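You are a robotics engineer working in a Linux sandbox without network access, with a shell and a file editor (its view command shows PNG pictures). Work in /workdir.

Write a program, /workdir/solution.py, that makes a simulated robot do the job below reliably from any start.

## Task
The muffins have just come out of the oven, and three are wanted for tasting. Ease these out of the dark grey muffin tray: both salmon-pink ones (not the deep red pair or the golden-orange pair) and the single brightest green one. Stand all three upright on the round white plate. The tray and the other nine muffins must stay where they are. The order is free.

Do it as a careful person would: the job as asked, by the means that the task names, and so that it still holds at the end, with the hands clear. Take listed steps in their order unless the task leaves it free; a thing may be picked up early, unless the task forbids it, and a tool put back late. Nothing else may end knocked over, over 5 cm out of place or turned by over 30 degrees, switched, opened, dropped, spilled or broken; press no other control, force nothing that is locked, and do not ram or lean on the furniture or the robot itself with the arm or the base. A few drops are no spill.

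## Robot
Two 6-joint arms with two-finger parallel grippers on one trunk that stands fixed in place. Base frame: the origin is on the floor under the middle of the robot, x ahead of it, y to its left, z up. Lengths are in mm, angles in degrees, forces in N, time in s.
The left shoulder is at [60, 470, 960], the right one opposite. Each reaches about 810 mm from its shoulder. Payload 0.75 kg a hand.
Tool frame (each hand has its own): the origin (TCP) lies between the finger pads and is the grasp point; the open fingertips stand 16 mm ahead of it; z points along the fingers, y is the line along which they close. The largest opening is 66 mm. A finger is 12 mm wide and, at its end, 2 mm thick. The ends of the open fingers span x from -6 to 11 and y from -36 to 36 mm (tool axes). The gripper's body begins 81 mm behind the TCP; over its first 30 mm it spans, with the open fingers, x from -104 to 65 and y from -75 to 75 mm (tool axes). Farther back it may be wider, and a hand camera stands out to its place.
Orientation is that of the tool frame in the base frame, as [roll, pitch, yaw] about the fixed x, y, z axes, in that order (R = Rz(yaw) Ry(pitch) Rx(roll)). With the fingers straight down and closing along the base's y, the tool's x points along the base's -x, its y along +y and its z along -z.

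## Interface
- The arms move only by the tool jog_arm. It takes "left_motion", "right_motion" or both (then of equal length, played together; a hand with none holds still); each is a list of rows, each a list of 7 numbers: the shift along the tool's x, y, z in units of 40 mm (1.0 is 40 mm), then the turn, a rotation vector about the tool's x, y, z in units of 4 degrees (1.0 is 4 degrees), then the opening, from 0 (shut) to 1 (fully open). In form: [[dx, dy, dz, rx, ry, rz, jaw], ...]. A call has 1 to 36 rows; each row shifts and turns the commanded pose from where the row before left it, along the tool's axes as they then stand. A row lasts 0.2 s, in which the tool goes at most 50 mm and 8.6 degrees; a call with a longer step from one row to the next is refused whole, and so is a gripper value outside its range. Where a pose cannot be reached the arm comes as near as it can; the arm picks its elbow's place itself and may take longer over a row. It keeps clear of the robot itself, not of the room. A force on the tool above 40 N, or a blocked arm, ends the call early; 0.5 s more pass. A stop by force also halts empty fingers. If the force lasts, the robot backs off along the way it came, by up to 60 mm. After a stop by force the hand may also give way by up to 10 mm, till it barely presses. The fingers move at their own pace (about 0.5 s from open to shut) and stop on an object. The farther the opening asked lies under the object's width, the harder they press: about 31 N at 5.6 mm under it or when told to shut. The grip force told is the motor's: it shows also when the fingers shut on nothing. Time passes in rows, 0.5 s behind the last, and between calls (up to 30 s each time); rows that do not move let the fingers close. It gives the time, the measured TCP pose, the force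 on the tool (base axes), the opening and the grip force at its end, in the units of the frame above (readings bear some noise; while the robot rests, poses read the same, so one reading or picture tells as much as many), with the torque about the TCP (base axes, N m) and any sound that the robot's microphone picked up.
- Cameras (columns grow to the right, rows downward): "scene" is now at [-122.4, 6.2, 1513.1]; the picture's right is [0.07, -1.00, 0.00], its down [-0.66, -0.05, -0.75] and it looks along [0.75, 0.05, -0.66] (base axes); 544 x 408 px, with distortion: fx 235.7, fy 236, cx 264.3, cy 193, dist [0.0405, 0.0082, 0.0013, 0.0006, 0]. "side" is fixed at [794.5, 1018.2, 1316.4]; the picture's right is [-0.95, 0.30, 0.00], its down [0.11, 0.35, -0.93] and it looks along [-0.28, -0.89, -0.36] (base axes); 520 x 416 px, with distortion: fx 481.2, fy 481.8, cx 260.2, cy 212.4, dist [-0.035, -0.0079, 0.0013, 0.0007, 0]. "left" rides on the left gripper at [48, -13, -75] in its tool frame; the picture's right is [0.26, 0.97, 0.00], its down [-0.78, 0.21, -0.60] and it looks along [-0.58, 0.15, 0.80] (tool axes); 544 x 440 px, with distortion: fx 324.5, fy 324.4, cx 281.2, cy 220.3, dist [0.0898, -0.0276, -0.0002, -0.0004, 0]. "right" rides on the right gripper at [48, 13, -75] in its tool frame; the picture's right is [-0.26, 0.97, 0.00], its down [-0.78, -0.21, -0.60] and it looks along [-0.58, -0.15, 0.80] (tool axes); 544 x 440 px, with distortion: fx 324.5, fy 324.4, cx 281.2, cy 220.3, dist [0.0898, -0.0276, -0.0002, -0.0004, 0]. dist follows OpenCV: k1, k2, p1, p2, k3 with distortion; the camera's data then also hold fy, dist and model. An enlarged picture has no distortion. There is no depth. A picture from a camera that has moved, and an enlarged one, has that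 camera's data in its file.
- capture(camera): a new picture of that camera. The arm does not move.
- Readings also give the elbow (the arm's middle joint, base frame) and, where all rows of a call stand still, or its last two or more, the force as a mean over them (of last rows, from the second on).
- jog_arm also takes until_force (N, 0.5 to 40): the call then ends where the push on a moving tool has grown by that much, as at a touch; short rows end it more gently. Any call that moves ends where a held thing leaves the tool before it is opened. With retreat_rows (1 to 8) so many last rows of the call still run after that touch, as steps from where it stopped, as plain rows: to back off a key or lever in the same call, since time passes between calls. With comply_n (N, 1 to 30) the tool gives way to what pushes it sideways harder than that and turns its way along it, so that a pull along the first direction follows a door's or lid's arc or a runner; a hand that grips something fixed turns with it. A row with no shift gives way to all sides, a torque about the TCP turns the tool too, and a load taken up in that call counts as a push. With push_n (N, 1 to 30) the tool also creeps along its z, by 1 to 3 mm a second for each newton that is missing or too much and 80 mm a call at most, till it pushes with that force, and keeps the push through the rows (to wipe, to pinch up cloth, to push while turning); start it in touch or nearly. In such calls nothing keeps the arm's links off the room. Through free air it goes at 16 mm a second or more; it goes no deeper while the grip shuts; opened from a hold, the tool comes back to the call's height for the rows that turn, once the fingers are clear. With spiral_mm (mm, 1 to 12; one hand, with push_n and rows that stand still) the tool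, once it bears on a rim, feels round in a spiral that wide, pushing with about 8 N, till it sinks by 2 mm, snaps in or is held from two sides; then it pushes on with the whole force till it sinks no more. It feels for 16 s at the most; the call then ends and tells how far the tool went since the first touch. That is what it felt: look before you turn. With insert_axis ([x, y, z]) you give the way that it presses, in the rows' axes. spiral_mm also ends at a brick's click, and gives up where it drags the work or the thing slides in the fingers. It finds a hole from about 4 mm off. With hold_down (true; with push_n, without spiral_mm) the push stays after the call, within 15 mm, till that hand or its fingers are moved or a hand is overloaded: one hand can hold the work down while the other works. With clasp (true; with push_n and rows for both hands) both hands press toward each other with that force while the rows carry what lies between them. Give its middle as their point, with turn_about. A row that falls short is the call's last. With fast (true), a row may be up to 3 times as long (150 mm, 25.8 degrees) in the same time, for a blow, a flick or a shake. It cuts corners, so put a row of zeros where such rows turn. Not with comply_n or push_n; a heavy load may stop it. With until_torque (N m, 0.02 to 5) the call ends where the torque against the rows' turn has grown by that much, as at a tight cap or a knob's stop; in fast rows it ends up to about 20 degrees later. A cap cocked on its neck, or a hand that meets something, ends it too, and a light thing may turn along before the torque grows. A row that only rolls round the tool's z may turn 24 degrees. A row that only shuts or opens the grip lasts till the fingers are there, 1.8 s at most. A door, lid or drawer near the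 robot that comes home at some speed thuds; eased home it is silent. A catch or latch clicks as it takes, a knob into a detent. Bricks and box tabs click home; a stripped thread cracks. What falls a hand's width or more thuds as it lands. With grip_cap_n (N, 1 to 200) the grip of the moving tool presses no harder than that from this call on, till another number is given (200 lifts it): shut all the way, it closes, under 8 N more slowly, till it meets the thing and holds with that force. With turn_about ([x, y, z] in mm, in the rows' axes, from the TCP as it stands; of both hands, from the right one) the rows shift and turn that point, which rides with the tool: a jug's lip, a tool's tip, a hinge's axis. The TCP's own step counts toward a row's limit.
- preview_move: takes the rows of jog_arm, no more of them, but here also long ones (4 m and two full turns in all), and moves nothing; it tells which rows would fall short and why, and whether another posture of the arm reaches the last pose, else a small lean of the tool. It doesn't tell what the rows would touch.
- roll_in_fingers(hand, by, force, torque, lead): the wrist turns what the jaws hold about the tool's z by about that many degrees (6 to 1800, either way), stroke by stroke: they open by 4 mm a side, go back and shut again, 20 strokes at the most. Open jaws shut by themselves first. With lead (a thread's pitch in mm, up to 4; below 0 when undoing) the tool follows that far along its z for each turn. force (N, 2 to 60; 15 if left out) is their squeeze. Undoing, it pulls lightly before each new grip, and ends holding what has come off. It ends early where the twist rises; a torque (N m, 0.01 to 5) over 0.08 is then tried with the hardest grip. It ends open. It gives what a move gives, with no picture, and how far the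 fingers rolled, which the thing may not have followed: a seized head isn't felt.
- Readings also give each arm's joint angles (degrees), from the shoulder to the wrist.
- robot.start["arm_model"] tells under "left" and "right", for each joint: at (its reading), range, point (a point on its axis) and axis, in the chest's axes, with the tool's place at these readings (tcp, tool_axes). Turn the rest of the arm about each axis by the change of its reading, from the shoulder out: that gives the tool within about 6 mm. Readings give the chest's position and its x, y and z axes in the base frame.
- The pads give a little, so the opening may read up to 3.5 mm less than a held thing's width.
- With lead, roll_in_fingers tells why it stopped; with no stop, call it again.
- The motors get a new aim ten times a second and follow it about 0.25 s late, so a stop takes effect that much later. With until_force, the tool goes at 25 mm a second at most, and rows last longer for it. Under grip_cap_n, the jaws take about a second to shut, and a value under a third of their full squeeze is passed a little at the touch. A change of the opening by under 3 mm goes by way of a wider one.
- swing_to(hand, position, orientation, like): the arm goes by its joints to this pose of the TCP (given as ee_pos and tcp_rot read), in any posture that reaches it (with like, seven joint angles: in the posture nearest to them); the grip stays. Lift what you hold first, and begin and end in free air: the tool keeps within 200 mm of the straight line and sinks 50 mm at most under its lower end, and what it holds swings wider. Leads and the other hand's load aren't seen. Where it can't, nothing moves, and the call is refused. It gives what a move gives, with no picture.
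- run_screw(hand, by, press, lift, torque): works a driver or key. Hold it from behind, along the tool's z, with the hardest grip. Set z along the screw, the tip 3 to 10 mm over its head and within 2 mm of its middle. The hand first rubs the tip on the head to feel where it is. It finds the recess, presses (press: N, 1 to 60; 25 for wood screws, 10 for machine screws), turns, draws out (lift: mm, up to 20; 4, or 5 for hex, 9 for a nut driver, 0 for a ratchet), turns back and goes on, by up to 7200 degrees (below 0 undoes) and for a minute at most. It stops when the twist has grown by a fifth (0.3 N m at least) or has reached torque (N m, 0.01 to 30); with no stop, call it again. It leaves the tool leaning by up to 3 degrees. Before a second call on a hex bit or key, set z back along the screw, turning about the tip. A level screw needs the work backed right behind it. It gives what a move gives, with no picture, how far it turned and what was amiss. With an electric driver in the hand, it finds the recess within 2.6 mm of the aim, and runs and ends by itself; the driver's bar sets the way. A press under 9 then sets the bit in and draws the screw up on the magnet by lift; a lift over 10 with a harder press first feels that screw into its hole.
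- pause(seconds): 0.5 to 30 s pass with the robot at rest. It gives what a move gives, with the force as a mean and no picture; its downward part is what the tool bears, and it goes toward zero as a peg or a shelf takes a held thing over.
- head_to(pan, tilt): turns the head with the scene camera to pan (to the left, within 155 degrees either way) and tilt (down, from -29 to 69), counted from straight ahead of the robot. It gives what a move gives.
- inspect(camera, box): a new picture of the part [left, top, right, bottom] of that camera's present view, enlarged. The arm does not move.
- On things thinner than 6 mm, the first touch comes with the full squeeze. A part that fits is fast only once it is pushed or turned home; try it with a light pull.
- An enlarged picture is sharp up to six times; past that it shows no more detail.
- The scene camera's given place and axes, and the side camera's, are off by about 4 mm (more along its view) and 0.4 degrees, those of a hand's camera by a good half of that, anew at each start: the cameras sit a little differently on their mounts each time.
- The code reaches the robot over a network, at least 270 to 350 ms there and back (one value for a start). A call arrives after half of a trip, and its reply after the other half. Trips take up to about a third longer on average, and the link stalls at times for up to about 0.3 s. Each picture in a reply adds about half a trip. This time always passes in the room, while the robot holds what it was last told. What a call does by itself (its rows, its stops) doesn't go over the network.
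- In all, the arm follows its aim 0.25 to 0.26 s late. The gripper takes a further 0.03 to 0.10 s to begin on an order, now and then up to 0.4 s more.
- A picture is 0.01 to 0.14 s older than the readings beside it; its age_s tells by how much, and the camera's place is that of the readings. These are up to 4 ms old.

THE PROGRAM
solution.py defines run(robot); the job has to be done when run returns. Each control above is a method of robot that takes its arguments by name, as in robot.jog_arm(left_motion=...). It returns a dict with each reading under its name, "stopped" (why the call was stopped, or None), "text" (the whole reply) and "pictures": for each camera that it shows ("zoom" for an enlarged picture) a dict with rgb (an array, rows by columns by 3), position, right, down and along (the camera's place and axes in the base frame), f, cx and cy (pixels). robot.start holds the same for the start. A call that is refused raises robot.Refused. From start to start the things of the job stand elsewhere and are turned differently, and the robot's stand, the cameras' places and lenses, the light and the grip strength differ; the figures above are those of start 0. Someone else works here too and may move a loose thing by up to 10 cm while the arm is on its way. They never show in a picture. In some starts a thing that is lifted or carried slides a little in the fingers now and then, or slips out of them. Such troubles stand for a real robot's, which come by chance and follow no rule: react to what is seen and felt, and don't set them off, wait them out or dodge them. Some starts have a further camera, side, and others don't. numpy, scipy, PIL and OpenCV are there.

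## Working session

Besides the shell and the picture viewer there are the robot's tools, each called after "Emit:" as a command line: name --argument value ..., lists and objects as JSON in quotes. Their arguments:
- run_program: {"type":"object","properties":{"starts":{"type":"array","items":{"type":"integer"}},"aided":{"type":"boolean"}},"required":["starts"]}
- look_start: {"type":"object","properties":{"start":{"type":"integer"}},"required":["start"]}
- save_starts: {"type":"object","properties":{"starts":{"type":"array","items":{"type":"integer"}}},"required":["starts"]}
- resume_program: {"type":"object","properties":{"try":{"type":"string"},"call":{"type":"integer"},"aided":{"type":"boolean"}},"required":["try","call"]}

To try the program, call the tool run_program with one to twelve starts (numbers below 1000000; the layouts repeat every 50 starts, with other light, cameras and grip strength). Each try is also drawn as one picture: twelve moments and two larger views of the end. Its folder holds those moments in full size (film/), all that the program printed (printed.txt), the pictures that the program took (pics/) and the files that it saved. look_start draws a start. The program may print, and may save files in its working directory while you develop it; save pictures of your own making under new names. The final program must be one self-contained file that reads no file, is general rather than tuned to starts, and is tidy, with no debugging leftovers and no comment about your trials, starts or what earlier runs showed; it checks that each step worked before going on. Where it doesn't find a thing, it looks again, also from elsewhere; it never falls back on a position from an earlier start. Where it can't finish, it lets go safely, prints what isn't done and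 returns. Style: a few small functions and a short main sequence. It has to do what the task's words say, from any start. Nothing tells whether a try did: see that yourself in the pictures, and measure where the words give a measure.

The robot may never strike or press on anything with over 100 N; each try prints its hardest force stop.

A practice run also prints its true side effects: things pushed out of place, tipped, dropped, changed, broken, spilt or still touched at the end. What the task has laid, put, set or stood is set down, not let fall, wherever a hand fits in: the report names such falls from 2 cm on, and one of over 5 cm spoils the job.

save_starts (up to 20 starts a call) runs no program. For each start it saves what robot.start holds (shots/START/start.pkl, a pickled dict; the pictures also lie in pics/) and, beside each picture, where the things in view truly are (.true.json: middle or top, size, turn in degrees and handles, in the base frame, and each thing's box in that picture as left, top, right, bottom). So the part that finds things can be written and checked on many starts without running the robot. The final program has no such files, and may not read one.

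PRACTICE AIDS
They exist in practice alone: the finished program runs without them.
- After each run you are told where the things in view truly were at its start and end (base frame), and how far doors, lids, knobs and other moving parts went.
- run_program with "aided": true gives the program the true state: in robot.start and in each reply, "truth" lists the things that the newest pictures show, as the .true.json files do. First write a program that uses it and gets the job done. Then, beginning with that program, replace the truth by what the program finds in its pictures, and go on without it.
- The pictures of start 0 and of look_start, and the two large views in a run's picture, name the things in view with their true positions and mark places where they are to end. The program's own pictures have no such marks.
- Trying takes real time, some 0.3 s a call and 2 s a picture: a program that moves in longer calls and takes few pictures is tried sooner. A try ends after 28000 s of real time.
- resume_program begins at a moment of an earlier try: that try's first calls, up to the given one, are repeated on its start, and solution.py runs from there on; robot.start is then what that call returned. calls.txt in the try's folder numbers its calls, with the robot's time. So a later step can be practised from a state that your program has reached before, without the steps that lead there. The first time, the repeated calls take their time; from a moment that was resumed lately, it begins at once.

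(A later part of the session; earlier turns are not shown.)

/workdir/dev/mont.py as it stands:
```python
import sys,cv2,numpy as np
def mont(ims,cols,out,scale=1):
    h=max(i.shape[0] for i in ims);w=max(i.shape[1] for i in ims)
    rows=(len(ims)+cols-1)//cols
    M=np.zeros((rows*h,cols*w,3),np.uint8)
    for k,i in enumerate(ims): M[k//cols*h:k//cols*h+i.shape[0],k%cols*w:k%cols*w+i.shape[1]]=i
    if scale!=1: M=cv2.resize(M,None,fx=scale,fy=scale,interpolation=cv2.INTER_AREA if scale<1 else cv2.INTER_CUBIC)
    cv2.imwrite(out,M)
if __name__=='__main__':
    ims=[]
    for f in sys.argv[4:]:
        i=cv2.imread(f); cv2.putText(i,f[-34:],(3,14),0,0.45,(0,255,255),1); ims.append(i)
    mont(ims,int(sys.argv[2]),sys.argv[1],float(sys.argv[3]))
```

Emit:
run_program --starts '[7,0,13,23,3,15]' --aided true

```text
start 7: the program ran to its end; ended at 194 s after 119 calls; force stops 0; side effects: none; picture: runs/012_start7/film.png
truly, at the start (base frame, mm): pink muffin middle [580.0, 505.0, 930.0]; plate top [441.0, 132.0, 946.0], turned -89.0 degrees; pink muffin middle [578.0, 587.0, 932.0]; bright green muffin middle [661.0, 590.0, 932.0]; wooden coaster middle [594.0, 316.0, 944.0], turned -94.0 degrees; cooker front right knob middle [427.0, 475.0, 825.0], turned to 0.0 degrees (shut 0.0, open 160.0); side plate middle [441.0, 132.0, 950.0], turned -89.0 degrees; lid middle [698.0, 301.0, 1118.0], turned -70.0 degrees; soda bottle middle [698.0, 301.0, 1031.0], turned -70.0 degrees; large burner cap middle [590.0, 557.0, 901.0], turned -90.0 degrees; large burner crown middle [590.0, 557.0, 892.0], turned -90.0 degrees; cooker back right knob middle [427.0, 565.0, 825.0], turned to 0.0 degrees (shut 0.0, open 160.0); pale green muffin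 middle [664.0, 507.0, 932.0]; red muffin middle [575.0, 671.0, 932.0]; muffin tin middle [659.0, 632.0, 925.0], turned -88.0 degrees; pan support middle [705.0, 564.0, 895.0], turned -90.0 degrees
truly, at the end (base frame, mm): pink muffin middle [426.0, 93.0, 963.0]; plate top [441.0, 132.0, 946.0], turned -89.0 degrees; pink muffin middle [476.0, 148.0, 964.0]; bright green muffin middle [406.0, 160.0, 964.0]; cooker oven dial middle [427.0, 700.0, 825.0], turned to 0.0 degrees (shut 0.0, open 260.0); cooker back left knob middle [427.0, 835.0, 825.0], turned to 0.0 degrees (shut 0.0, open 160.0); cooker back right knob middle [427.0, 565.0, 825.0], turned to 0.0 degrees (shut 0.0, open 160.0); red muffin middle [575.0, 672.0, 932.0]; red muffin middle [572.0, 756.0, 931.0]
truly, parts that move: cooker front right knob turns from 0 (shut) to 160 (open) degrees: 0 at the start, 0 to 0 on the way, 0 at the end; cooker back right knob turns from 0 (shut) to 160 (open) degrees: 0 at the start, 0 to 0 on the way, 0 at the end; cooker oven dial turns from 0 (shut) to 260 (open) degrees: 0 at the start, 0 to 0 on the way, 0 at the end; cooker back left knob turns from 0 (shut) to 160 (open) degrees: 0 at the start, 0 to 0 on the way, 0 at the end; top drawer slides from 0 (shut) to 615 (open) mm: 0 at the start, 0 to 0 on the way, 0 at the end; second drawer slides from 0 (shut) to 615 (open) mm: 0 at the start, 0 to 0 on the way, 0 at the end

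start 0: the program ran to its end; ended at 70 s after 38 calls; force stops 0; side effects: none; picture: runs/012_start0/film.png
truly, at the start (base frame, mm): pink muffin middle [680.0, 455.0, 930.0]; plate top [544.0, -57.0, 946.0], turned 167.0 degrees; pink muffin middle [678.0, 537.0, 932.0]; bright green muffin middle [761.0, 540.0, 932.0]; side plate middle [544.0, -57.0, 950.0], turned 167.0 degrees
truly, at the end (base frame, mm): pink muffin middle [680.0, 452.0, 930.0]; plate top [544.0, -57.0, 946.0], turned 167.0 degrees; pink muffin middle [678.0, 537.0, 932.0]; bright green muffin middle [762.0, 540.0, 932.0]; large burner cap middle [690.0, 507.0, 901.0], turned -90.0 degrees; pale green muffin middle [765.0, 457.0, 932.0]; large burner crown middle [690.0, 507.0, 892.0], turned -90.0 degrees; muffin tin middle [760.0, 582.0, 925.0], turned -88.0 degrees; red muffin middle [675.0, 621.0, 932.0]; pan support middle [805.0, 514.0, 895.0], turned -90.0 degrees; orange muffin middle [848.0, 460.0, 932.0]; wooden coaster middle [694.0, 266.0, 944.0], turned -94.0 degrees; yellow muffin middle [758.0, 624.0, 932.0]; orange muffin middle [845.0, 544.0, 932.0]; cooker front right knob middle [527.0, 425.0, 825.0], turned to 0.0 degrees (shut 0.0, open 160.0); soda bottle middle [798.0, 251.0, 1031.0], turned -70.0 degrees
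truly, parts that move: cooker back right knob turns from 0 (shut) to 160 (open) degrees: 0 at the start, 0 to 0 on the way, 0 at the end; cooker front right knob turns from 0 (shut) to 160 (open) degrees: 0 at the start, 0 to 0 on the way, 0 at the end; top drawer slides from 0 (shut) to 615 (open) mm: 0 at the start, 0 to 0 on the way, 0 at the end
in run
    try: _run(_D['robot'])
         ~~~~^^^^^^^^^^^^^
  File "solution.py", line 471, in main
    colour, tilt = pick(arm, tray, index, arm.tilt_for(plate.place + spot) - 15)
                   ~~~~^^^^^^^^^^^^^^^^^^^^^^^^^^^^^^^^^^^^^^^^^^^^^^^^^^^^^^^^^
  File "solution.py", line 440, in pick
    raise Trouble("the muffin did not come out")
<run_path>.Trouble: the muffin did not come out

start 13: the program ran to its end; ended at 214 s after 119 calls; force stops 0; side effects: none; picture: runs/012_start13/film.png
truly, at the start (base frame, mm): pink muffin middle [480.0, 355.0, 930.0]; plate top [345.0, -180.0, 946.0], turned 70.0 degrees; pink muffin middle [478.0, 437.0, 932.0]; bright green muffin middle [561.0, 440.0, 932.0]; red muffin middle [475.0, 521.0, 932.0]; red muffin middle [471.0, 605.0, 931.0]; large burner cap middle [490.0, 407.0, 901.0], turned -90.0 degrees; muffin tin middle [559.0, 482.0, 925.0], turned -88.0 degrees; large burner crown middle [490.0, 407.0, 892.0], turned -90.0 degrees; yellow muffin middle [558.0, 524.0, 932.0]; pale green muffin middle [564.0, 357.0, 932.0]; yellow muffin middle [555.0, 607.0, 932.0]; side plate middle [345.0, -180.0, 950.0], turned 70.0 degrees; pan support middle [605.0, 414.0, 895.0], turned -90.0 degrees; cooker back right knob middle [327.0, 415.0, 825.0], turned to 0.0 degrees (shut 0.0, open 160.0); cooker oven dial middle [328.0, 550.0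, 825.0], turned to 0.0 degrees (shut 0.0, open 260.0)
truly, at the end (base frame, mm): pink muffin middle [286.0, -190.0, 965.0]; plate top [342.0, -182.0, 946.0], turned 71.0 degrees; pink muffin middle [382.0, -181.0, 964.0]; bright green muffin middle [326.0, -143.0, 965.0]; cooker back left knob middle [327.0, 685.0, 825.0], turned to 0.0 degrees (shut 0.0, open 160.0); cooker front left knob middle [327.0, 775.0, 825.0], turned to 0.0 degrees (shut 0.0, open 160.0); red muffin middle [470.0, 602.0, 931.0]; cooker oven dial middle [328.0, 550.0, 825.0], turned to 0.0 degrees (shut 0.0, open 260.0); small burner cap middle [493.0, 693.0, 901.0], turned -90.0 degrees; red muffin middle [475.0, 518.0, 932.0]
truly, parts that move: cooker back right knob turns from 0 (shut) to 160 (open) degrees: 0 at the start, 0 to 0 on the way, 0 at the end; cooker oven dial turns from 0 (shut) to 260 (open) degrees: 0 at the start, 0 to 0 on the way, 0 at the end; cooker front right knob turns from 0 (shut) to 160 (open) degrees: 0 at the start, 0 to 0 on the way, 0 at the end; cooker back left knob turns from 0 (shut) to 160 (open) degrees: 0 at the start, 0 to 0 on the way, 0 at the end; cooker front left knob turns from 0 (shut) to 160 (open) degrees: 0 at the start, 0 to 0 on the way, 0 at the end; top drawer slides from 0 (shut) to 615 (open) mm: 0 at the start, 0 to 0 on the way, 0 at the end; second drawer slides from 0 (shut) to 615 (open) mm: 0 at the start, 0 to 0 on the way, 0 at the end

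start 23: the program ran to its end; ended at 124 s after 66 calls; force stops 0; side effects: muffin is still touched; picture: runs/012_start23/film.png
truly, at the start (base frame, mm): pink muffin middle [730.0, 505.0, 930.0]; plate top [576.0, 15.0, 946.0], turned -72.0 degrees; pink muffin middle [728.0, 587.0, 932.0]; bright green muffin middle [811.0, 590.0, 932.0]; side plate middle [576.0, 15.0, 950.0], turned -72.0 degrees
truly, at the end (base frame, mm): pink muffin middle [555.0, -29.0, 963.0]; plate top [576.0, 13.0, 946.0], turned -74.0 degrees; pink muffin middle [730.0, 587.0, 930.0]; bright green muffin middle [811.0, 590.0, 932.0]; large burner cap middle [740.0, 557.0, 901.0], turned -90.0 degrees; large burner crown middle [740.0, 557.0, 892.0], turned -90.0 degrees; red muffin middle [725.0, 671.0, 932.0]; muffin tin middle [810.0, 633.0, 925.0], turned -88.0 degrees; pale green muffin middle [815.0, 508.0, 932.0]; yellow muffin middle [808.0, 675.0, 932.0]; pan support middle [855.0, 564.0, 895.0], turned -90.0 degrees; red muffin middle [721.0, 756.0, 931.0]; orange muffin middle [895.0, 594.0, 932.0]; cooker back right knob middle [577.0, 565.0, 825.0], turned to 0.0 degrees (shut 0.0, open 160.0); yellow muffin middle [805.0, 758.0, 932.0]; orange muffin middle [898.0, 511.0, 932.0]
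truly, parts that move: cooker front right knob turns from 0 (shut) to 160 (open) degrees: 0 at the start, 0 to 0 on the way, 0 at the end; cooker back right knob turns from 0 (shut) to 160 (open) degrees: 0 at the start, 0 to 0 on the way, 0 at the end; top drawer slides from 0 (shut) to 615 (open) mm: 0 at the start, 0 to 0 on the way, 0 at the end; second drawer slides from 0 (shut) to 615 (open) mm: 0 at the start, 0 to 0 on the way, 0 at the end; cooker oven dial turns from 0 (shut) to 260 (open) degrees: 0 at the start, 0 to 0 on the way, 0 at the end
    ~~~~~~~~^^^^^^^^^^^^^^^^^^^^^^^^^^^^^^^^
  File "solution.py", line 512, in _m
    try: _move(a, tip, *x, **k)
         ~~~~~^^^^^^^^^^^^^^^^^
  File "solution.py", line 256, in move
    raise Trouble(f"the arm was stopped: {self.reading['stopped']}")
<run_path>.Trouble: the arm was stopped: stopped in row 2 (left hand): the held thing left the tool; the commanded pose is now the measured one

start 3: the program ran to its end; ended at 186 s after 106 calls; force stops 0; side effects: muffin is still touched; picture: runs/012_start3/film.png
truly, at the start (base frame, mm): pink muffin middle [580.0, 555.0, 930.0]; plate top [414.0, 27.0, 946.0], turned -69.0 degrees; pink muffin middle [578.0, 637.0, 932.0]; bright green muffin middle [661.0, 640.0, 932.0]; side plate middle [414.0, 27.0, 950.0], turned -69.0 degrees; wooden coaster middle [594.0, 366.0, 944.0], turned -94.0 degrees; lid middle [698.0, 351.0, 1118.0], turned -70.0 degrees; soda bottle middle [698.0, 351.0, 1031.0], turned -70.0 degrees; top drawer middle [630.0, 148.0, 803.0], slid to 0.0 (shut 0.0, open 615.0)
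truly, at the end (base frame, mm): pink muffin middle [392.0, -9.0, 963.0]; plate top [414.0, 27.0, 946.0], turned -69.0 degrees; pink muffin middle [454.0, 37.0, 964.0]; bright green muffin middle [375.0, 72.0, 1000.0]; side plate middle [414.0, 27.0, 950.0], turned -69.0 degrees; top drawer middle [630.0, 148.0, 803.0], slid to 0.0 (shut 0.0, open 615.0); wooden coaster middle [594.0, 366.0, 944.0], turned -94.0 degrees; cooling rack middle [720.0, -50.0, 949.0], turned -90.0 degrees; soda bottle middle [698.0, 351.0, 1031.0], turned -70.0 degrees; lid middle [698.0, 351.0, 1118.0], turned -70.0 degrees
truly, parts that move: top drawer slides from 0 (shut) to 615 (open) mm: 0 at the start, 0 to 0 on the way, 0 at the end; cooker back right knob turns from 0 (shut) to 160 (open) degrees: 0 at the start, 0 to 0 on the way, 0 at the end; cooker oven dial turns from 0 (shut) to 260 (open) degrees: 0 at the start, 0 to 0 on the way, 0 at the end; second drawer slides from 0 (shut) to 615 (open) mm: 0 at the start, 0 to 0 on the way, 0 at the end
Traceback (most recent call last):
  File "solution.py", line 526, in run
    try: _run(_D['robot'])
         ~~~~^^^^^^^^^^^^^
  File "solution.py", line 473, in main
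    set_down(arm, plate, spot, colour, tilt)
    ~~~~~~~~^^^^^^^^^^^^^^^^^^^^^^^^^^^^^^^^
  File "solution.py", line 449, in set_down
    raise Trouble("the muffin slipped out")
<run_path>.Trouble: the muffin slipped out

start 15: the program ran to its end; ended at 213 s after 122 calls; force stops 0; side effects: none; picture: runs/012_start15/film.png
truly, at the start (base frame, mm): pink muffin middle [480.0, 655.0, 930.0]; plate top [324.0, 124.0, 946.0], turned 29.0 degrees; pink muffin middle [478.0, 737.0, 932.0]; bright green muffin middle [561.0, 740.0, 932.0]; wooden coaster middle [494.0, 466.0, 944.0], turned -94.0 degrees; side plate middle [324.0, 124.0, 950.0], turned 29.0 degrees; lid middle [598.0, 451.0, 1118.0], turned -70.0 degrees; soda bottle middle [598.0, 451.0, 1031.0], turned -70.0 degrees; stoneware mixing bowl middle [635.0, -535.0, 1002.0], turned -90.0 degrees; top drawer middle [530.0, 248.0, 803.0], slid to 0.0 (shut 0.0, open 615.0); cooker front right knob middle [327.0, 625.0, 825.0], turned to 0.0 degrees (shut 0.0, open 160.0); recipe sheet middle [715.0, 382.0, 998.0], its own corners [[666.0, 449.0, 940.0], [690.0, 303.0, 941.0], [765.0, 316.0, 1055.0], [745.0, 462.0, 1053.0]], 60% lying open; pale green muffin middle [564.0, 657.0, 932.0]; measuring jug middle [565.0, -790.0, 1012.0], turned -70.0 degrees; large burner cap middle [490.0, 707.0, 901.0], turned -90.0 degrees; cookery book middle [764.0, 409.0, 1055.0], turned -83.0 degrees
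truly, at the end (base frame, mm): pink muffin middle [307.0, 91.0, 963.0]; plate top [324.0, 124.0, 946.0], turned 29.0 degrees; pink muffin middle [370.0, 136.0, 964.0]; bright green muffin middle [303.0, 160.0, 965.0]; cooker back right knob middle [327.0, 715.0, 825.0], turned to 0.0 degrees (shut 0.0, open 160.0); cooker front right knob middle [327.0, 625.0, 825.0], turned to 0.0 degrees (shut 0.0, open 160.0); red muffin middle [475.0, 823.0, 932.0]; cooker oven dial middle [327.0, 850.0, 825.0], turned to 0.0 degrees (shut 0.0, open 260.0); large burner cap middle [490.0, 707.0, 901.0], turned -90.0 degrees; large burner crown middle [490.0, 707.0, 892.0], turned -90.0 degrees; red muffin middle [472.0, 907.0, 931.0]; measuring jug middle [565.0, -790.0, 1012.0], turned -70.0 degrees; pale green muffin middle [562.0, 658.0, 932.0]; wooden coaster middle [494.0, 466.0, 944.0], turned -94.0 degrees; muffin tin middle [559.0, 783.0, 925.0], turned -89.0 degrees
truly, parts that move: top drawer slides from 0 (shut) to 615 (open) mm: 0 at the start, 0 to 0 on the way, 0 at the end; cooker front right knob turns from 0 (shut) to 160 (open) degrees: 0 at the start, 0 to 0 on the way, 0 at the end; cooker back right knob turns from 0 (shut) to 160 (open) degrees: 0 at the start, 0 to 0 on the way, 0 at the end; cooker oven dial turns from 0 (shut) to 260 (open) degrees: 0 at the start, 0 to 0 on the way, 0 at the end; second drawer slides from 0 (shut) to 615 (open) mm: 0 at the start, 0 to 0 on the way, 0 at the end
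```

```bash
cd /workdir && cat > dev/n.sh <<'E'
#!/bin/bash
# notes of a run, shortened
sed 's/skew \[[^]]*\]//; s/  */ /g; s/\[ /[/g' runs/$1/notes.txt | grep -v 'capture scene\|inspect side' | cut -c1-170
E
chmod +x dev/n.sh; dev/n.sh 012_start0 | tail -n +7 | head -48; echo ======; dev/n.sh 012_start23 | grep -v '^ \[' | tail -n +12 | head -72; echo =====; dev/n.sh 012_start3 | grep -i 'hold\|PICK\|depth\|plate'
```

```text
head score 0.59
 [1] inspect scene 
head good 0.94
head score 0.6
 [3] inspect scene 
head good 1.0
 move l [601.2 459.0 1049.2] err [2.9 5.2 -3.0] F [-24.1 0.5 -11.6] w 65.9 g 0.1 t 30.3 
 [4] capture left 
tray [678.9 456.6 937.1] [-0.4 0.2 -0.0] good 42 0.97 shift [2.9 2.1 9.5] off [-74.4 6.9 109.2]
 move l [485.4 6.9 1032.2] err [0.7 -0.9 -2.6] F [-12.9 15.8 -4.1] w 65.9 g 0.0 t 36.1 
head score 0.52
 [6] inspect scene 
head good 0.91
plate moved [0.1 0.1 0.0]
 [7] capture left 
cam [-1.3 1.4 2.2]
 [8] capture left 
plate good 97 97 [32.0 -12.0 0.0] [18.8 -16.8 12.0]
plate [552.3 -47.4 954.8]
 move l [608.9 458.1 1047.1] err [1.1 -0.9 -2.6] F [-23.5 -1.3 -9.2] w 65.9 g 0.1 t 45.0 
 move l [608.9 458.1 1037.1] err [2.5 0.9 -4.9] F [25.0 -1.1 7.3] w 65.9 g 0.0 t 46.6 
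 [9] capture left 
tray [680.4 457.5 933.9] [-0.4 0.2 -0.1] good 38 0.96 shift [0.7 1.6 3.5] off [-69.0 -0.1 98.3]
PICK 0 tilt 33
 move l [650.0 458.3 988.9] err [-0.9 0.1 3.2] F [2.8 -0.1 6.4] w 60.2 g 0.0 t 49.8 
 [10] capture left 
tray [681.8 456.3 932.4] [-0.3 0.1 -0.2] good 29 0.84 shift [-1.2 1.3 2.0] off [-32.9 1.5 59.6]
 move l [667.7 456.7 960.4] err [-0.2 -0.5 1.1] F [-19.0 0.2 -1.7] w 60.2 g 0.1 t 52.3 
 [11] capture left 
tray [681.6 455.9 932.6] [-0.1 0.3 -0.3] good 37 0.79 shift [0.2 0.3 -0.3] off [-14.1 -0.0 28.9]
 move l [674.9 456.3 948.6] err [3.4 0.1 0.0] F [-15.8 -0.6 0.4] w 60.2 g 0.0 t 54.5 
 [12] capture left 
tray [682.3 455.4 932.4] [-0.2 0.2 -0.2] good 31 0.73 shift [-0.7 0.5 0.4] off [-4.1 0.9 16.2]
 move l [679.2 455.7 942.4] err [1.0 -1.4 -0.9] F [-14.0 1.0 0.8] w 60.2 g 0.0 t 56.7 
 [13] capture left 
tray [683.5 455.8 931.9] [-0.3 0.2 0.2] good 32 0.75 shift [-1.1 -0.3 0.6] off [-3.4 -1.5 9.6]
 move l [682.3 456.0 928.9] err [2.1 -0.8 5.4] F [-8.8 -0.9 9.7] w 59.5 g 0.0 t 59.4 
 depth [1.1 -0.7 2.4]
 move l [683.3 456.0 920.9] err [3.2 -0.8 9.1] F [4.6 -1.8 18.3] w 52.9 g 0.1 t 61.7 
 depth [3.2 -0.7 -1.9]
 grip [686.2 455.4 926.3] F [-6.0 -0.1 9.6] w 44.7 g 0.0 t 64.1 
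 hold [2.9 -0.5 -5.6]
 move l [683.3 456.0 961.9] err [-1.4 0.7 -10.8] F [7.8 1.1 -6.7] w 44.6 g 0.0 t 67.0 
 move l [673.3 456.2 996.9] err [-0.3 -0.1 -0.3] F [3.4 1.2 -7.5] w 44.6 g 0.1 t 69.3 
 [15] capture left 
holding [-179.5 54.9 72.7] 0.0
Traceback (most recent call last):
 File "solution.py", line 526, in run
======
tray [729.5 494.9 932.7] [-0.5 0.1 0.1] good 42 0.92 shift [-11.8 29.9 0.9] off [-65.7 11.9 98.7]
 move l [518.0 68.3 1024.6] err [2.2 1.0 -4.6] F [-12.8 12.7 -3.3] w 65.9 g 0.0 t 38.7 
head score 0.45
head good 0.86
plate moved [-0.1 0.0 0.0]
cam [-2.4 1.1 0.8]
plate good 86 86 [12.0 4.0 0.0] [15.0 5.5 4.0]
plate [575.1 14.7 954.9]
 move l [659.5 492.3 1042.7] err [-0.3 -0.7 -2.0] F [-26.1 0.3 -10.1] w 65.9 g 0.0 t 48.0 
 move l [659.5 492.3 1032.7] err [1.1 -0.0 -4.8] F [-9.9 -0.5 -0.9] w 65.9 g 0.0 t 49.5 
tray [732.6 496.4 934.1] [-0.5 -0.0 0.0] good 41 0.91 shift [11.3 -4.0 -0.8] off [-72.2 -1.5 93.8]
PICK 0 tilt 34
 move l [702.1 495.2 989.1] err [0.6 0.2 -4.6] F [-1.5 -1.1 4.3] w 60.1 g 0.1 t 52.6 
tray [732.4 500.8 932.8] [-0.4 0.0 -0.3] good 34 0.8 shift [0.4 -4.0 1.8] off [-30.0 -4.3 51.6]
 move l [718.3 500.3 960.8] err [2.1 1.2 -2.8] F [-17.0 -1.2 -0.6] w 60.1 g 0.0 t 55.2 
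tray [732.1 502.2 932.4] [-0.3 0.2 -0.3] good 33 0.81 shift [0.4 -1.4 0.7] off [-11.8 -0.3 25.6]
 move l [725.3 502.2 948.4] err [1.3 0.8 -5.1] F [-25.5 -0.7 -2.1] w 60.1 g 0.1 t 57.5 
tray [733.2 503.6 931.8] [-0.3 0.1 -0.2] good 35 0.72 shift [-1.0 -1.5 0.8] off [-6.7 -0.3 11.5]
 move l [730.0 503.6 941.8] err [1.9 0.0 -3.0] F [-27.3 -1.4 -3.2] w 60.1 g 0.1 t 59.7 
tray [733.9 504.0 932.2] [-0.2 0.1 -0.2] good 28 0.69 shift [-0.8 -0.3 -0.6] off [-2.1 -0.4 6.5]
 move l [732.8 504.1 929.2] err [2.8 -0.5 4.7] F [-0.1 0.1 10.3] w 59.7 g 0.0 t 62.4 
 depth [1.8 -0.6 1.7]
 move l [733.8 504.1 921.2] err [2.9 -0.5 8.7] F [-16.6 -0.1 9.3] w 52.9 g 0.1 t 64.7 
 depth [2.9 -0.6 -2.3]
 grip [736.8 504.4 926.3] F [12.7 0.5 16.7] w 44.9 g 0.2 t 66.4 
 hold [3.0 0.1 -5.9]
 move l [733.8 504.1 962.2] err [-1.8 1.7 -18.1] F [-21.2 -0.5 -2.6] w 43.8 g 2.9 t 69.7 
 move l [723.8 503.7 997.2] err [-0.5 1.6 -13.0] F [27.8 2.3 1.9] w 42.7 g 2.5 t 72.7 
holding [-1.5 -0.8 0.1] 1.0
 move l [723.9 503.6 997.2] err [-1.4 -1.5 -1.1] F [34.3 1.4 5.5] w 45.3 g 3.4 t 75.8 
 move l [547.1 -11.2 999.9] err [-1.2 2.2 -5.2] F [-20.9 21.2 -1.7] w 48.6 g 0.1 t 82.0 
head score 0.37
head good 0.79
plate moved [-0.0 -0.0 0.0]
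holding [-0.7 -0.2 0.2] 1.0
PLACE tilt 41
 move l [558.3 -21.2 969.9] err [3.6 -2.8 3.7] F [3.0 -4.6 5.5] w 45.1 g 2.0 t 87.7 
 move l [562.1 -24.5 954.9] err [1.0 -0.8 -0.6] F [-7.2 9.3 7.1] w 45.2 g 2.1 t 90.0 
 grip [563.4 -24.4 948.8] F [-10.3 11.6 2.5] w 65.8 g 0.0 t 92.4 
 move l [550.8 -14.6 999.9] err [-0.9 -2.1 -3.7] F [1.9 -1.4 -7.6] w 65.9 g 0.1 t 95.1 
 move l [470.2 107.4 1094.9] err [-2.1 1.8 3.9] F [1.5 -1.4 -8.4] w 65.9 g 0.1 t 97.8 
plate good 125 125 [4.0 -24.0 0.0] [6.4 -17.4 -4.2]
 move l [664.0 500.5 1042.2] err [-0.1 -0.5 7.5] F [-26.4 -1.1 -10.7] w 65.9 g 0.0 t 103.3 
 move l [670.3 575.4 1032.2] err [0.4 3.8 5.3] F [-19.9 -3.9 -5.4] w 65.9 g 0.0 t 105.4 
tray [729.8 579.7 933.4] [-0.2 -0.1 1.4] good 33 0.93 shift [2.9 5.7 -2.1] off [-58.2 9.6 104.3]
PICK 1 tilt 35
 move l [700.1 574.7 988.4] err [0.6 1.9 -0.9] F [2.9 1.5 6.3] w 60.0 g 0.0 t 108.7 
tray [730.2 583.6 932.6] [-0.1 -0.2 1.2] good 40 0.85 shift [-0.1 -3.8 1.5] off [-30.4 -2.3 54.9]
 move l [716.5 581.2 960.6] err [0.8 2.7 -3.8] F [-25.0 -4.1 -3.1] w 60.0 g 0.0 t 111.3 
tray [728.5 584.7 934.0] [-0.1 -0.0 0.6] good 39 0.78 shift [1.6 -1.1 -1.8] off [-11.0 1.1 22.9]
 move l [721.9 583.6 950.0] err [1.9 3.0 -4.5] F [-25.3 -4.7 -3.2] w 60.0 g 0.0 t 113.5 
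tray [727.3 585.1 934.8] [0.1 0.1 0.2] good 34 0.76 shift [1.2 -0.8 -1.1] off [-3.2 2.1 10.6]
 move l [724.4 584.7 944.8] err [1.1 -1.0 -4.1] F [-28.0 -4.4 -3.8] w 60.0 g 0.1 t 115.5 
tray [728.4 585.2 934.6] [0.0 0.1 0.4] good 28 0.74 shift [-1.1 0.2 0.4] off [-3.1 -1.0 6.1]
 move l [727.4 585.1 931.6] err [0.7 -0.5 7.3] F [-12.8 -2.6 8.5] w 59.8 g 0.0 t 118.3 
 depth [-0.4 -0.6 4.3]
 move l [728.4 585.3 923.6] err [1.4 1.1 9.2] F [-2.9 1.0 15.4] w 54.3 g 0.0 t 120.8 
 depth [1.5 0.8 -1.8]
 grip [730.4 586.2 927.7] F [-1.7 0.2 12.4] w 45.2 g 2.5 t 122.5 
 hold [2.2 0.6 -6.9]
 move l [728.4 585.3 964.6] err [3.0 1.0 -37.3] F [25.2 2.6 7.4] w 45.0 g 2.7 t 123.7 stopped in row 2 (left hand): the held thing left the tool; the commanded pose is no
Traceback (most recent call last):
 File "solution.py", line 526, in run
 try: _run(_D['robot'])
 ~~~~^^^^^^^^^^^^^
 File "solution.py", line 471, in main
 colour, tilt = pick(arm, tray, index, arm.tilt_for(plate.place + spot) - 15)
 ~~~~^^^^^^^^^^^^^^^^^^^^^^^^^^^^^^^^^^^^^^^^^^^^^^^^^^^^^^^^^
 File "solution.py", line 436, in pick
 arm.move(muffin + 30 * UP, axes, step=6)
 ~~~~~~~~^^^^^^^^^^^^^^^^^^^^^^^^^^^^^^^^
 File "solution.py", line 512, in _m
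=====
plate moved [-0.1 -0.0 -0.0]
plate good 86 86 [-8.0 -20.0 0.0] [-1.0 -16.8 2.5]
plate [416.3 30.1 958.2]
PICK 0 tilt 10
 depth [2.0 -0.5 -1.0]
 depth [3.3 -0.4 -7.9]
 hold [2.5 -0.7 -10.5]
holding [-1.9 -1.1 -0.2] 1.0
plate moved [0.1 0.0 0.0]
holding [-1.4 -0.8 -0.2] 1.0
plate good 116 116 [-20.0 -16.0 0.0] [-19.8 -13.9 -2.1]
PICK 1 tilt 10
 depth [0.4 0.0 -1.7]
 depth [2.6 0.1 -8.1]
 hold [1.9 -0.1 -10.8]
holding [-1.2 -0.2 0.6] 1.0
plate moved [-0.1 -0.2 0.0]
holding [-0.7 -0.0 0.8] 1.0
plate good 116 116 [20.0 -4.0 0.0] [20.0 -2.3 -1.9]
PICK 5 tilt 24
 depth [1.1 -0.3 -0.6]
 depth [2.3 -0.4 -5.8]
 hold [1.6 -0.5 -10.4]
holding [-23.4 -6.7 1.5] 0.5833333333333334
plate moved [-0.1 0.1 0.0]
holding [-20.7 -10.3 -4.7] 0.5
 set_down(arm, plate, spot, colour, tilt)
```

```bash
cd /workdir && python3 dev/show.py 6 0.6 012_start0:-6..-1 012_start23:12..27 012_start3:-2..-1
```

```text
(no output)
```

View /workdir/dev/m1.png

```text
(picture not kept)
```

```bash
cd /workdir && cat > dev/end.py <<'E'
import pickle,sys,numpy as np
np.set_printoptions(precision=0,suppress=True,linewidth=200)
for d in sys.argv[1:]:
    log=pickle.load(open(f'{d}/log.pkl','rb'))
    T=log[-1]['truth']
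    for t in T:
        if t['name'] in('pink muffin','bright green muffin'):
            c=np.array(t['corners']); print(d,t['name'][:4],t['centre'],t['top_z'],'r',np.linalg.norm((c-t['centre'])[:,:2],axis=1),'z',c[:,2])
E
python3 dev/end.py runs/012_*; for s in 7 13 15; do dev/n.sh 012_start$s | grep -i 'hold\|PICK\|depth\|grip\|PLACE'; done; python3 dev/show.py 4 0.9 012_start7:-4,-3,-1 012_start13:-4,-3,-1 012_start15:-4,-3,-1 012_start0:14,15 012_start13:19
```

```text
runs/012_start0 pink [680.0, 452.0, 930.0] 948.0 r [29. 29. 29. 28.] z [937. 937. 937. 931.]
runs/012_start0 pink [678.0, 537.0, 932.0] 950.0 r [31. 30. 30. 30.] z [938. 939. 939. 938.]
runs/012_start0 brig [762.0, 540.0, 932.0] 950.0 r [29. 29. 30. 29.] z [939. 939. 939. 939.]
runs/012_start13 pink [286.0, -190.0, 965.0] 983.0 r [30. 27. 27. 29.] z [967. 965. 970. 972.]
runs/012_start13 pink [382.0, -181.0, 964.0] 982.0 r [30. 31. 30. 30.] z [971. 971. 971. 971.]
runs/012_start13 brig [326.0, -143.0, 965.0] 983.0 r [29. 28. 28. 29.] z [972. 972. 971. 971.]
runs/012_start15 pink [307.0, 91.0, 963.0] 981.0 r [29. 29. 28. 29.] z [969. 970. 963. 970.]
runs/012_start15 pink [370.0, 136.0, 964.0] 982.0 r [30. 30. 30. 31.] z [971. 971. 971. 971.]
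runs/012_start15 brig [303.0, 160.0, 965.0] 983.0 r [29. 29. 28. 28.] z [965. 965. 965. 965.]
runs/012_start23 pink [555.0, -29.0, 963.0] 981.0 r [29. 29. 30. 29.] z [970. 969. 970. 970.]
runs/012_start23 pink [728.0, 588.0, 932.0] 950.0 r [31. 29. 30. 30.] z [938. 939. 939. 938.]
runs/012_start23 brig [811.0, 590.0, 932.0] 950.0 r [28. 30. 29. 29.] z [939. 939. 939. 939.]
runs/012_start3 pink [392.0, -9.0, 963.0] 981.0 r [29. 30. 30. 30.] z [970. 970. 970. 970.]
runs/012_start3 pink [454.0, 37.0, 964.0] 983.0 r [29. 30. 30. 30.] z [965. 965. 970. 970.]
runs/012_start3 brig [375.0, 72.0, 1000.0] 1019.0 r [28. 28. 28. 30.] z [1000. 1003. 1001. 1005.]
runs/012_start7 pink [426.0, 93.0, 963.0] 981.0 r [28. 30. 28. 29.] z [967. 970. 963. 970.]
runs/012_start7 pink [476.0, 148.0, 964.0] 983.0 r [30. 30. 29. 30.] z [965. 965. 964. 971.]
runs/012_start7 brig [406.0, 160.0, 964.0] 983.0 r [29. 29. 28. 28.] z [965. 965. 965. 965.]
PICK 0 tilt 10
 depth [0.7 -0.5 -1.0]
 depth [1.4 0.6 -8.9]
 grip [581.3 504.0 925.5] F [-5.6 -0.7 5.9] w 45.4 g 2.3 t 55.0 
 hold [0.6 1.5 -10.8]
holding [-1.0 -0.4 0.5] 1.0
holding [-0.7 0.1 1.7] 1.0
PLACE tilt 10
 grip [430.4 92.2 955.8] F [1.3 -0.9 5.0] w 65.6 g 0.1 t 76.3 
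PICK 1 tilt 10
 depth [0.9 0.6 -3.4]
 depth [1.1 0.4 -7.4]
 grip [577.7 584.6 929.4] F [3.1 0.8 8.4] w 45.7 g 3.1 t 104.6 
 hold [1.2 -0.9 -10.7]
holding [-0.7 0.1 0.9] 1.0
holding [0.1 0.8 1.8] 1.0
PLACE tilt 10
 grip [480.0 148.3 955.3] F [-2.1 2.5 3.4] w 66.2 g 0.1 t 126.2 
PICK 5 tilt 20
 depth [-0.6 -1.0 1.8]
 depth [1.5 -1.0 -2.2]
 grip [665.3 586.9 927.4] F [-10.1 -2.9 10.1] w 45.5 g 2.5 t 155.0 
 hold [1.4 -0.9 -7.6]
holding [-13.1 -2.7 1.7] 0.8055555555555556
holding [-14.7 -7.2 -3.9] 0.6666666666666666
PLACE tilt 20
 grip [412.4 158.3 952.1] F [-7.0 4.8 -0.2] w 65.5 g 0.1 t 176.8 
PICK 0 tilt 31
 depth [1.1 0.3 2.0]
 depth [4.4 1.0 -2.2]
 grip [486.0 359.9 928.0] F [-1.3 -0.2 12.9] w 44.8 g 0.0 t 59.6 
 hold [3.8 0.5 -6.5]
holding [-2.2 -1.3 -0.6] 1.0
holding [-0.6 0.1 5.6] 0.9166666666666666
PLACE tilt 45
 grip [324.2 -201.3 949.7] F [5.9 -17.6 5.0] w 65.8 g 0.2 t 84.3 
PICK 1 tilt 30
 depth [1.9 0.0 1.0]
 depth [3.6 1.3 -3.0]
 grip [480.9 443.2 928.3] F [0.8 1.1 10.2] w 45.7 g 3.2 t 115.0 
 hold [2.7 1.2 -7.3]
holding [-1.1 -0.3 0.8] 1.0
holding [0.3 0.8 1.4] 1.0
PLACE tilt 46
 grip [390.6 -173.7 949.8] F [3.8 -7.3 8.7] w 65.7 g 0.1 t 137.6 
PICK 5 tilt 17
 depth [2.5 1.2 -0.1]
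 depth [2.6 1.7 -3.9]
 grip [564.4 442.8 923.8] F [5.9 1.9 11.1] w 44.0 g 2.9 t 168.9 
 hold [1.3 0.0 -9.7]
holding [-7.4 -0.1 3.9] 0.9722222222222222
holding [-7.6 -3.8 -2.3] 1.0
PLACE tilt 31
 grip [333.0 -136.5 953.7] F [-11.4 24.0 -5.4] w 66.1 g 0.0 t 194.9 
PICK 0 tilt 10
 depth [1.5 0.6 4.6]
 depth [-0.8 -1.7 -2.5]
 depth [1.0 -1.4 -8.5]
 grip [480.7 652.5 922.1] F [-0.8 -1.5 7.4] w 43.9 g 2.6 t 62.5 
 hold [1.0 0.1 -13.0]
holding [-1.3 -0.2 0.8] 1.0
holding [-0.0 0.7 1.6] 1.0
PLACE tilt 10
 grip [310.9 96.9 956.8] F [0.0 -2.0 6.0] w 65.9 g 0.1 t 85.9 
PICK 1 tilt 10
 depth [0.1 -0.7 -3.9]
 depth [0.7 -0.4 -9.5]
 grip [477.3 735.1 923.5] F [0.1 0.0 9.3] w 46.6 g 0.1 t 116.2 
 hold [0.7 -0.1 -14.0]
holding [-0.4 0.2 1.5] 1.0
holding [0.4 1.6 2.4] 1.0
PLACE tilt 10
 grip [372.4 141.9 958.7] F [0.8 -2.4 5.8] w 65.5 g 0.2 t 140.7 
PICK 5 tilt 11
 depth [0.8 -0.3 -2.5]
 depth [2.2 -0.3 -7.5]
 grip [561.3 737.3 923.7] F [2.9 1.1 7.9] w 45.5 g 1.9 t 171.8 
 hold [2.3 -0.1 -12.9]
holding [-18.7 -4.8 1.0] 0.75
holding [-17.7 -8.1 -4.3] 0.6111111111111112
PLACE tilt 11
 grip [307.7 164.6 955.9] F [0.1 -0.8 3.8] w 65.7 g 0.0 t 195.3 
```

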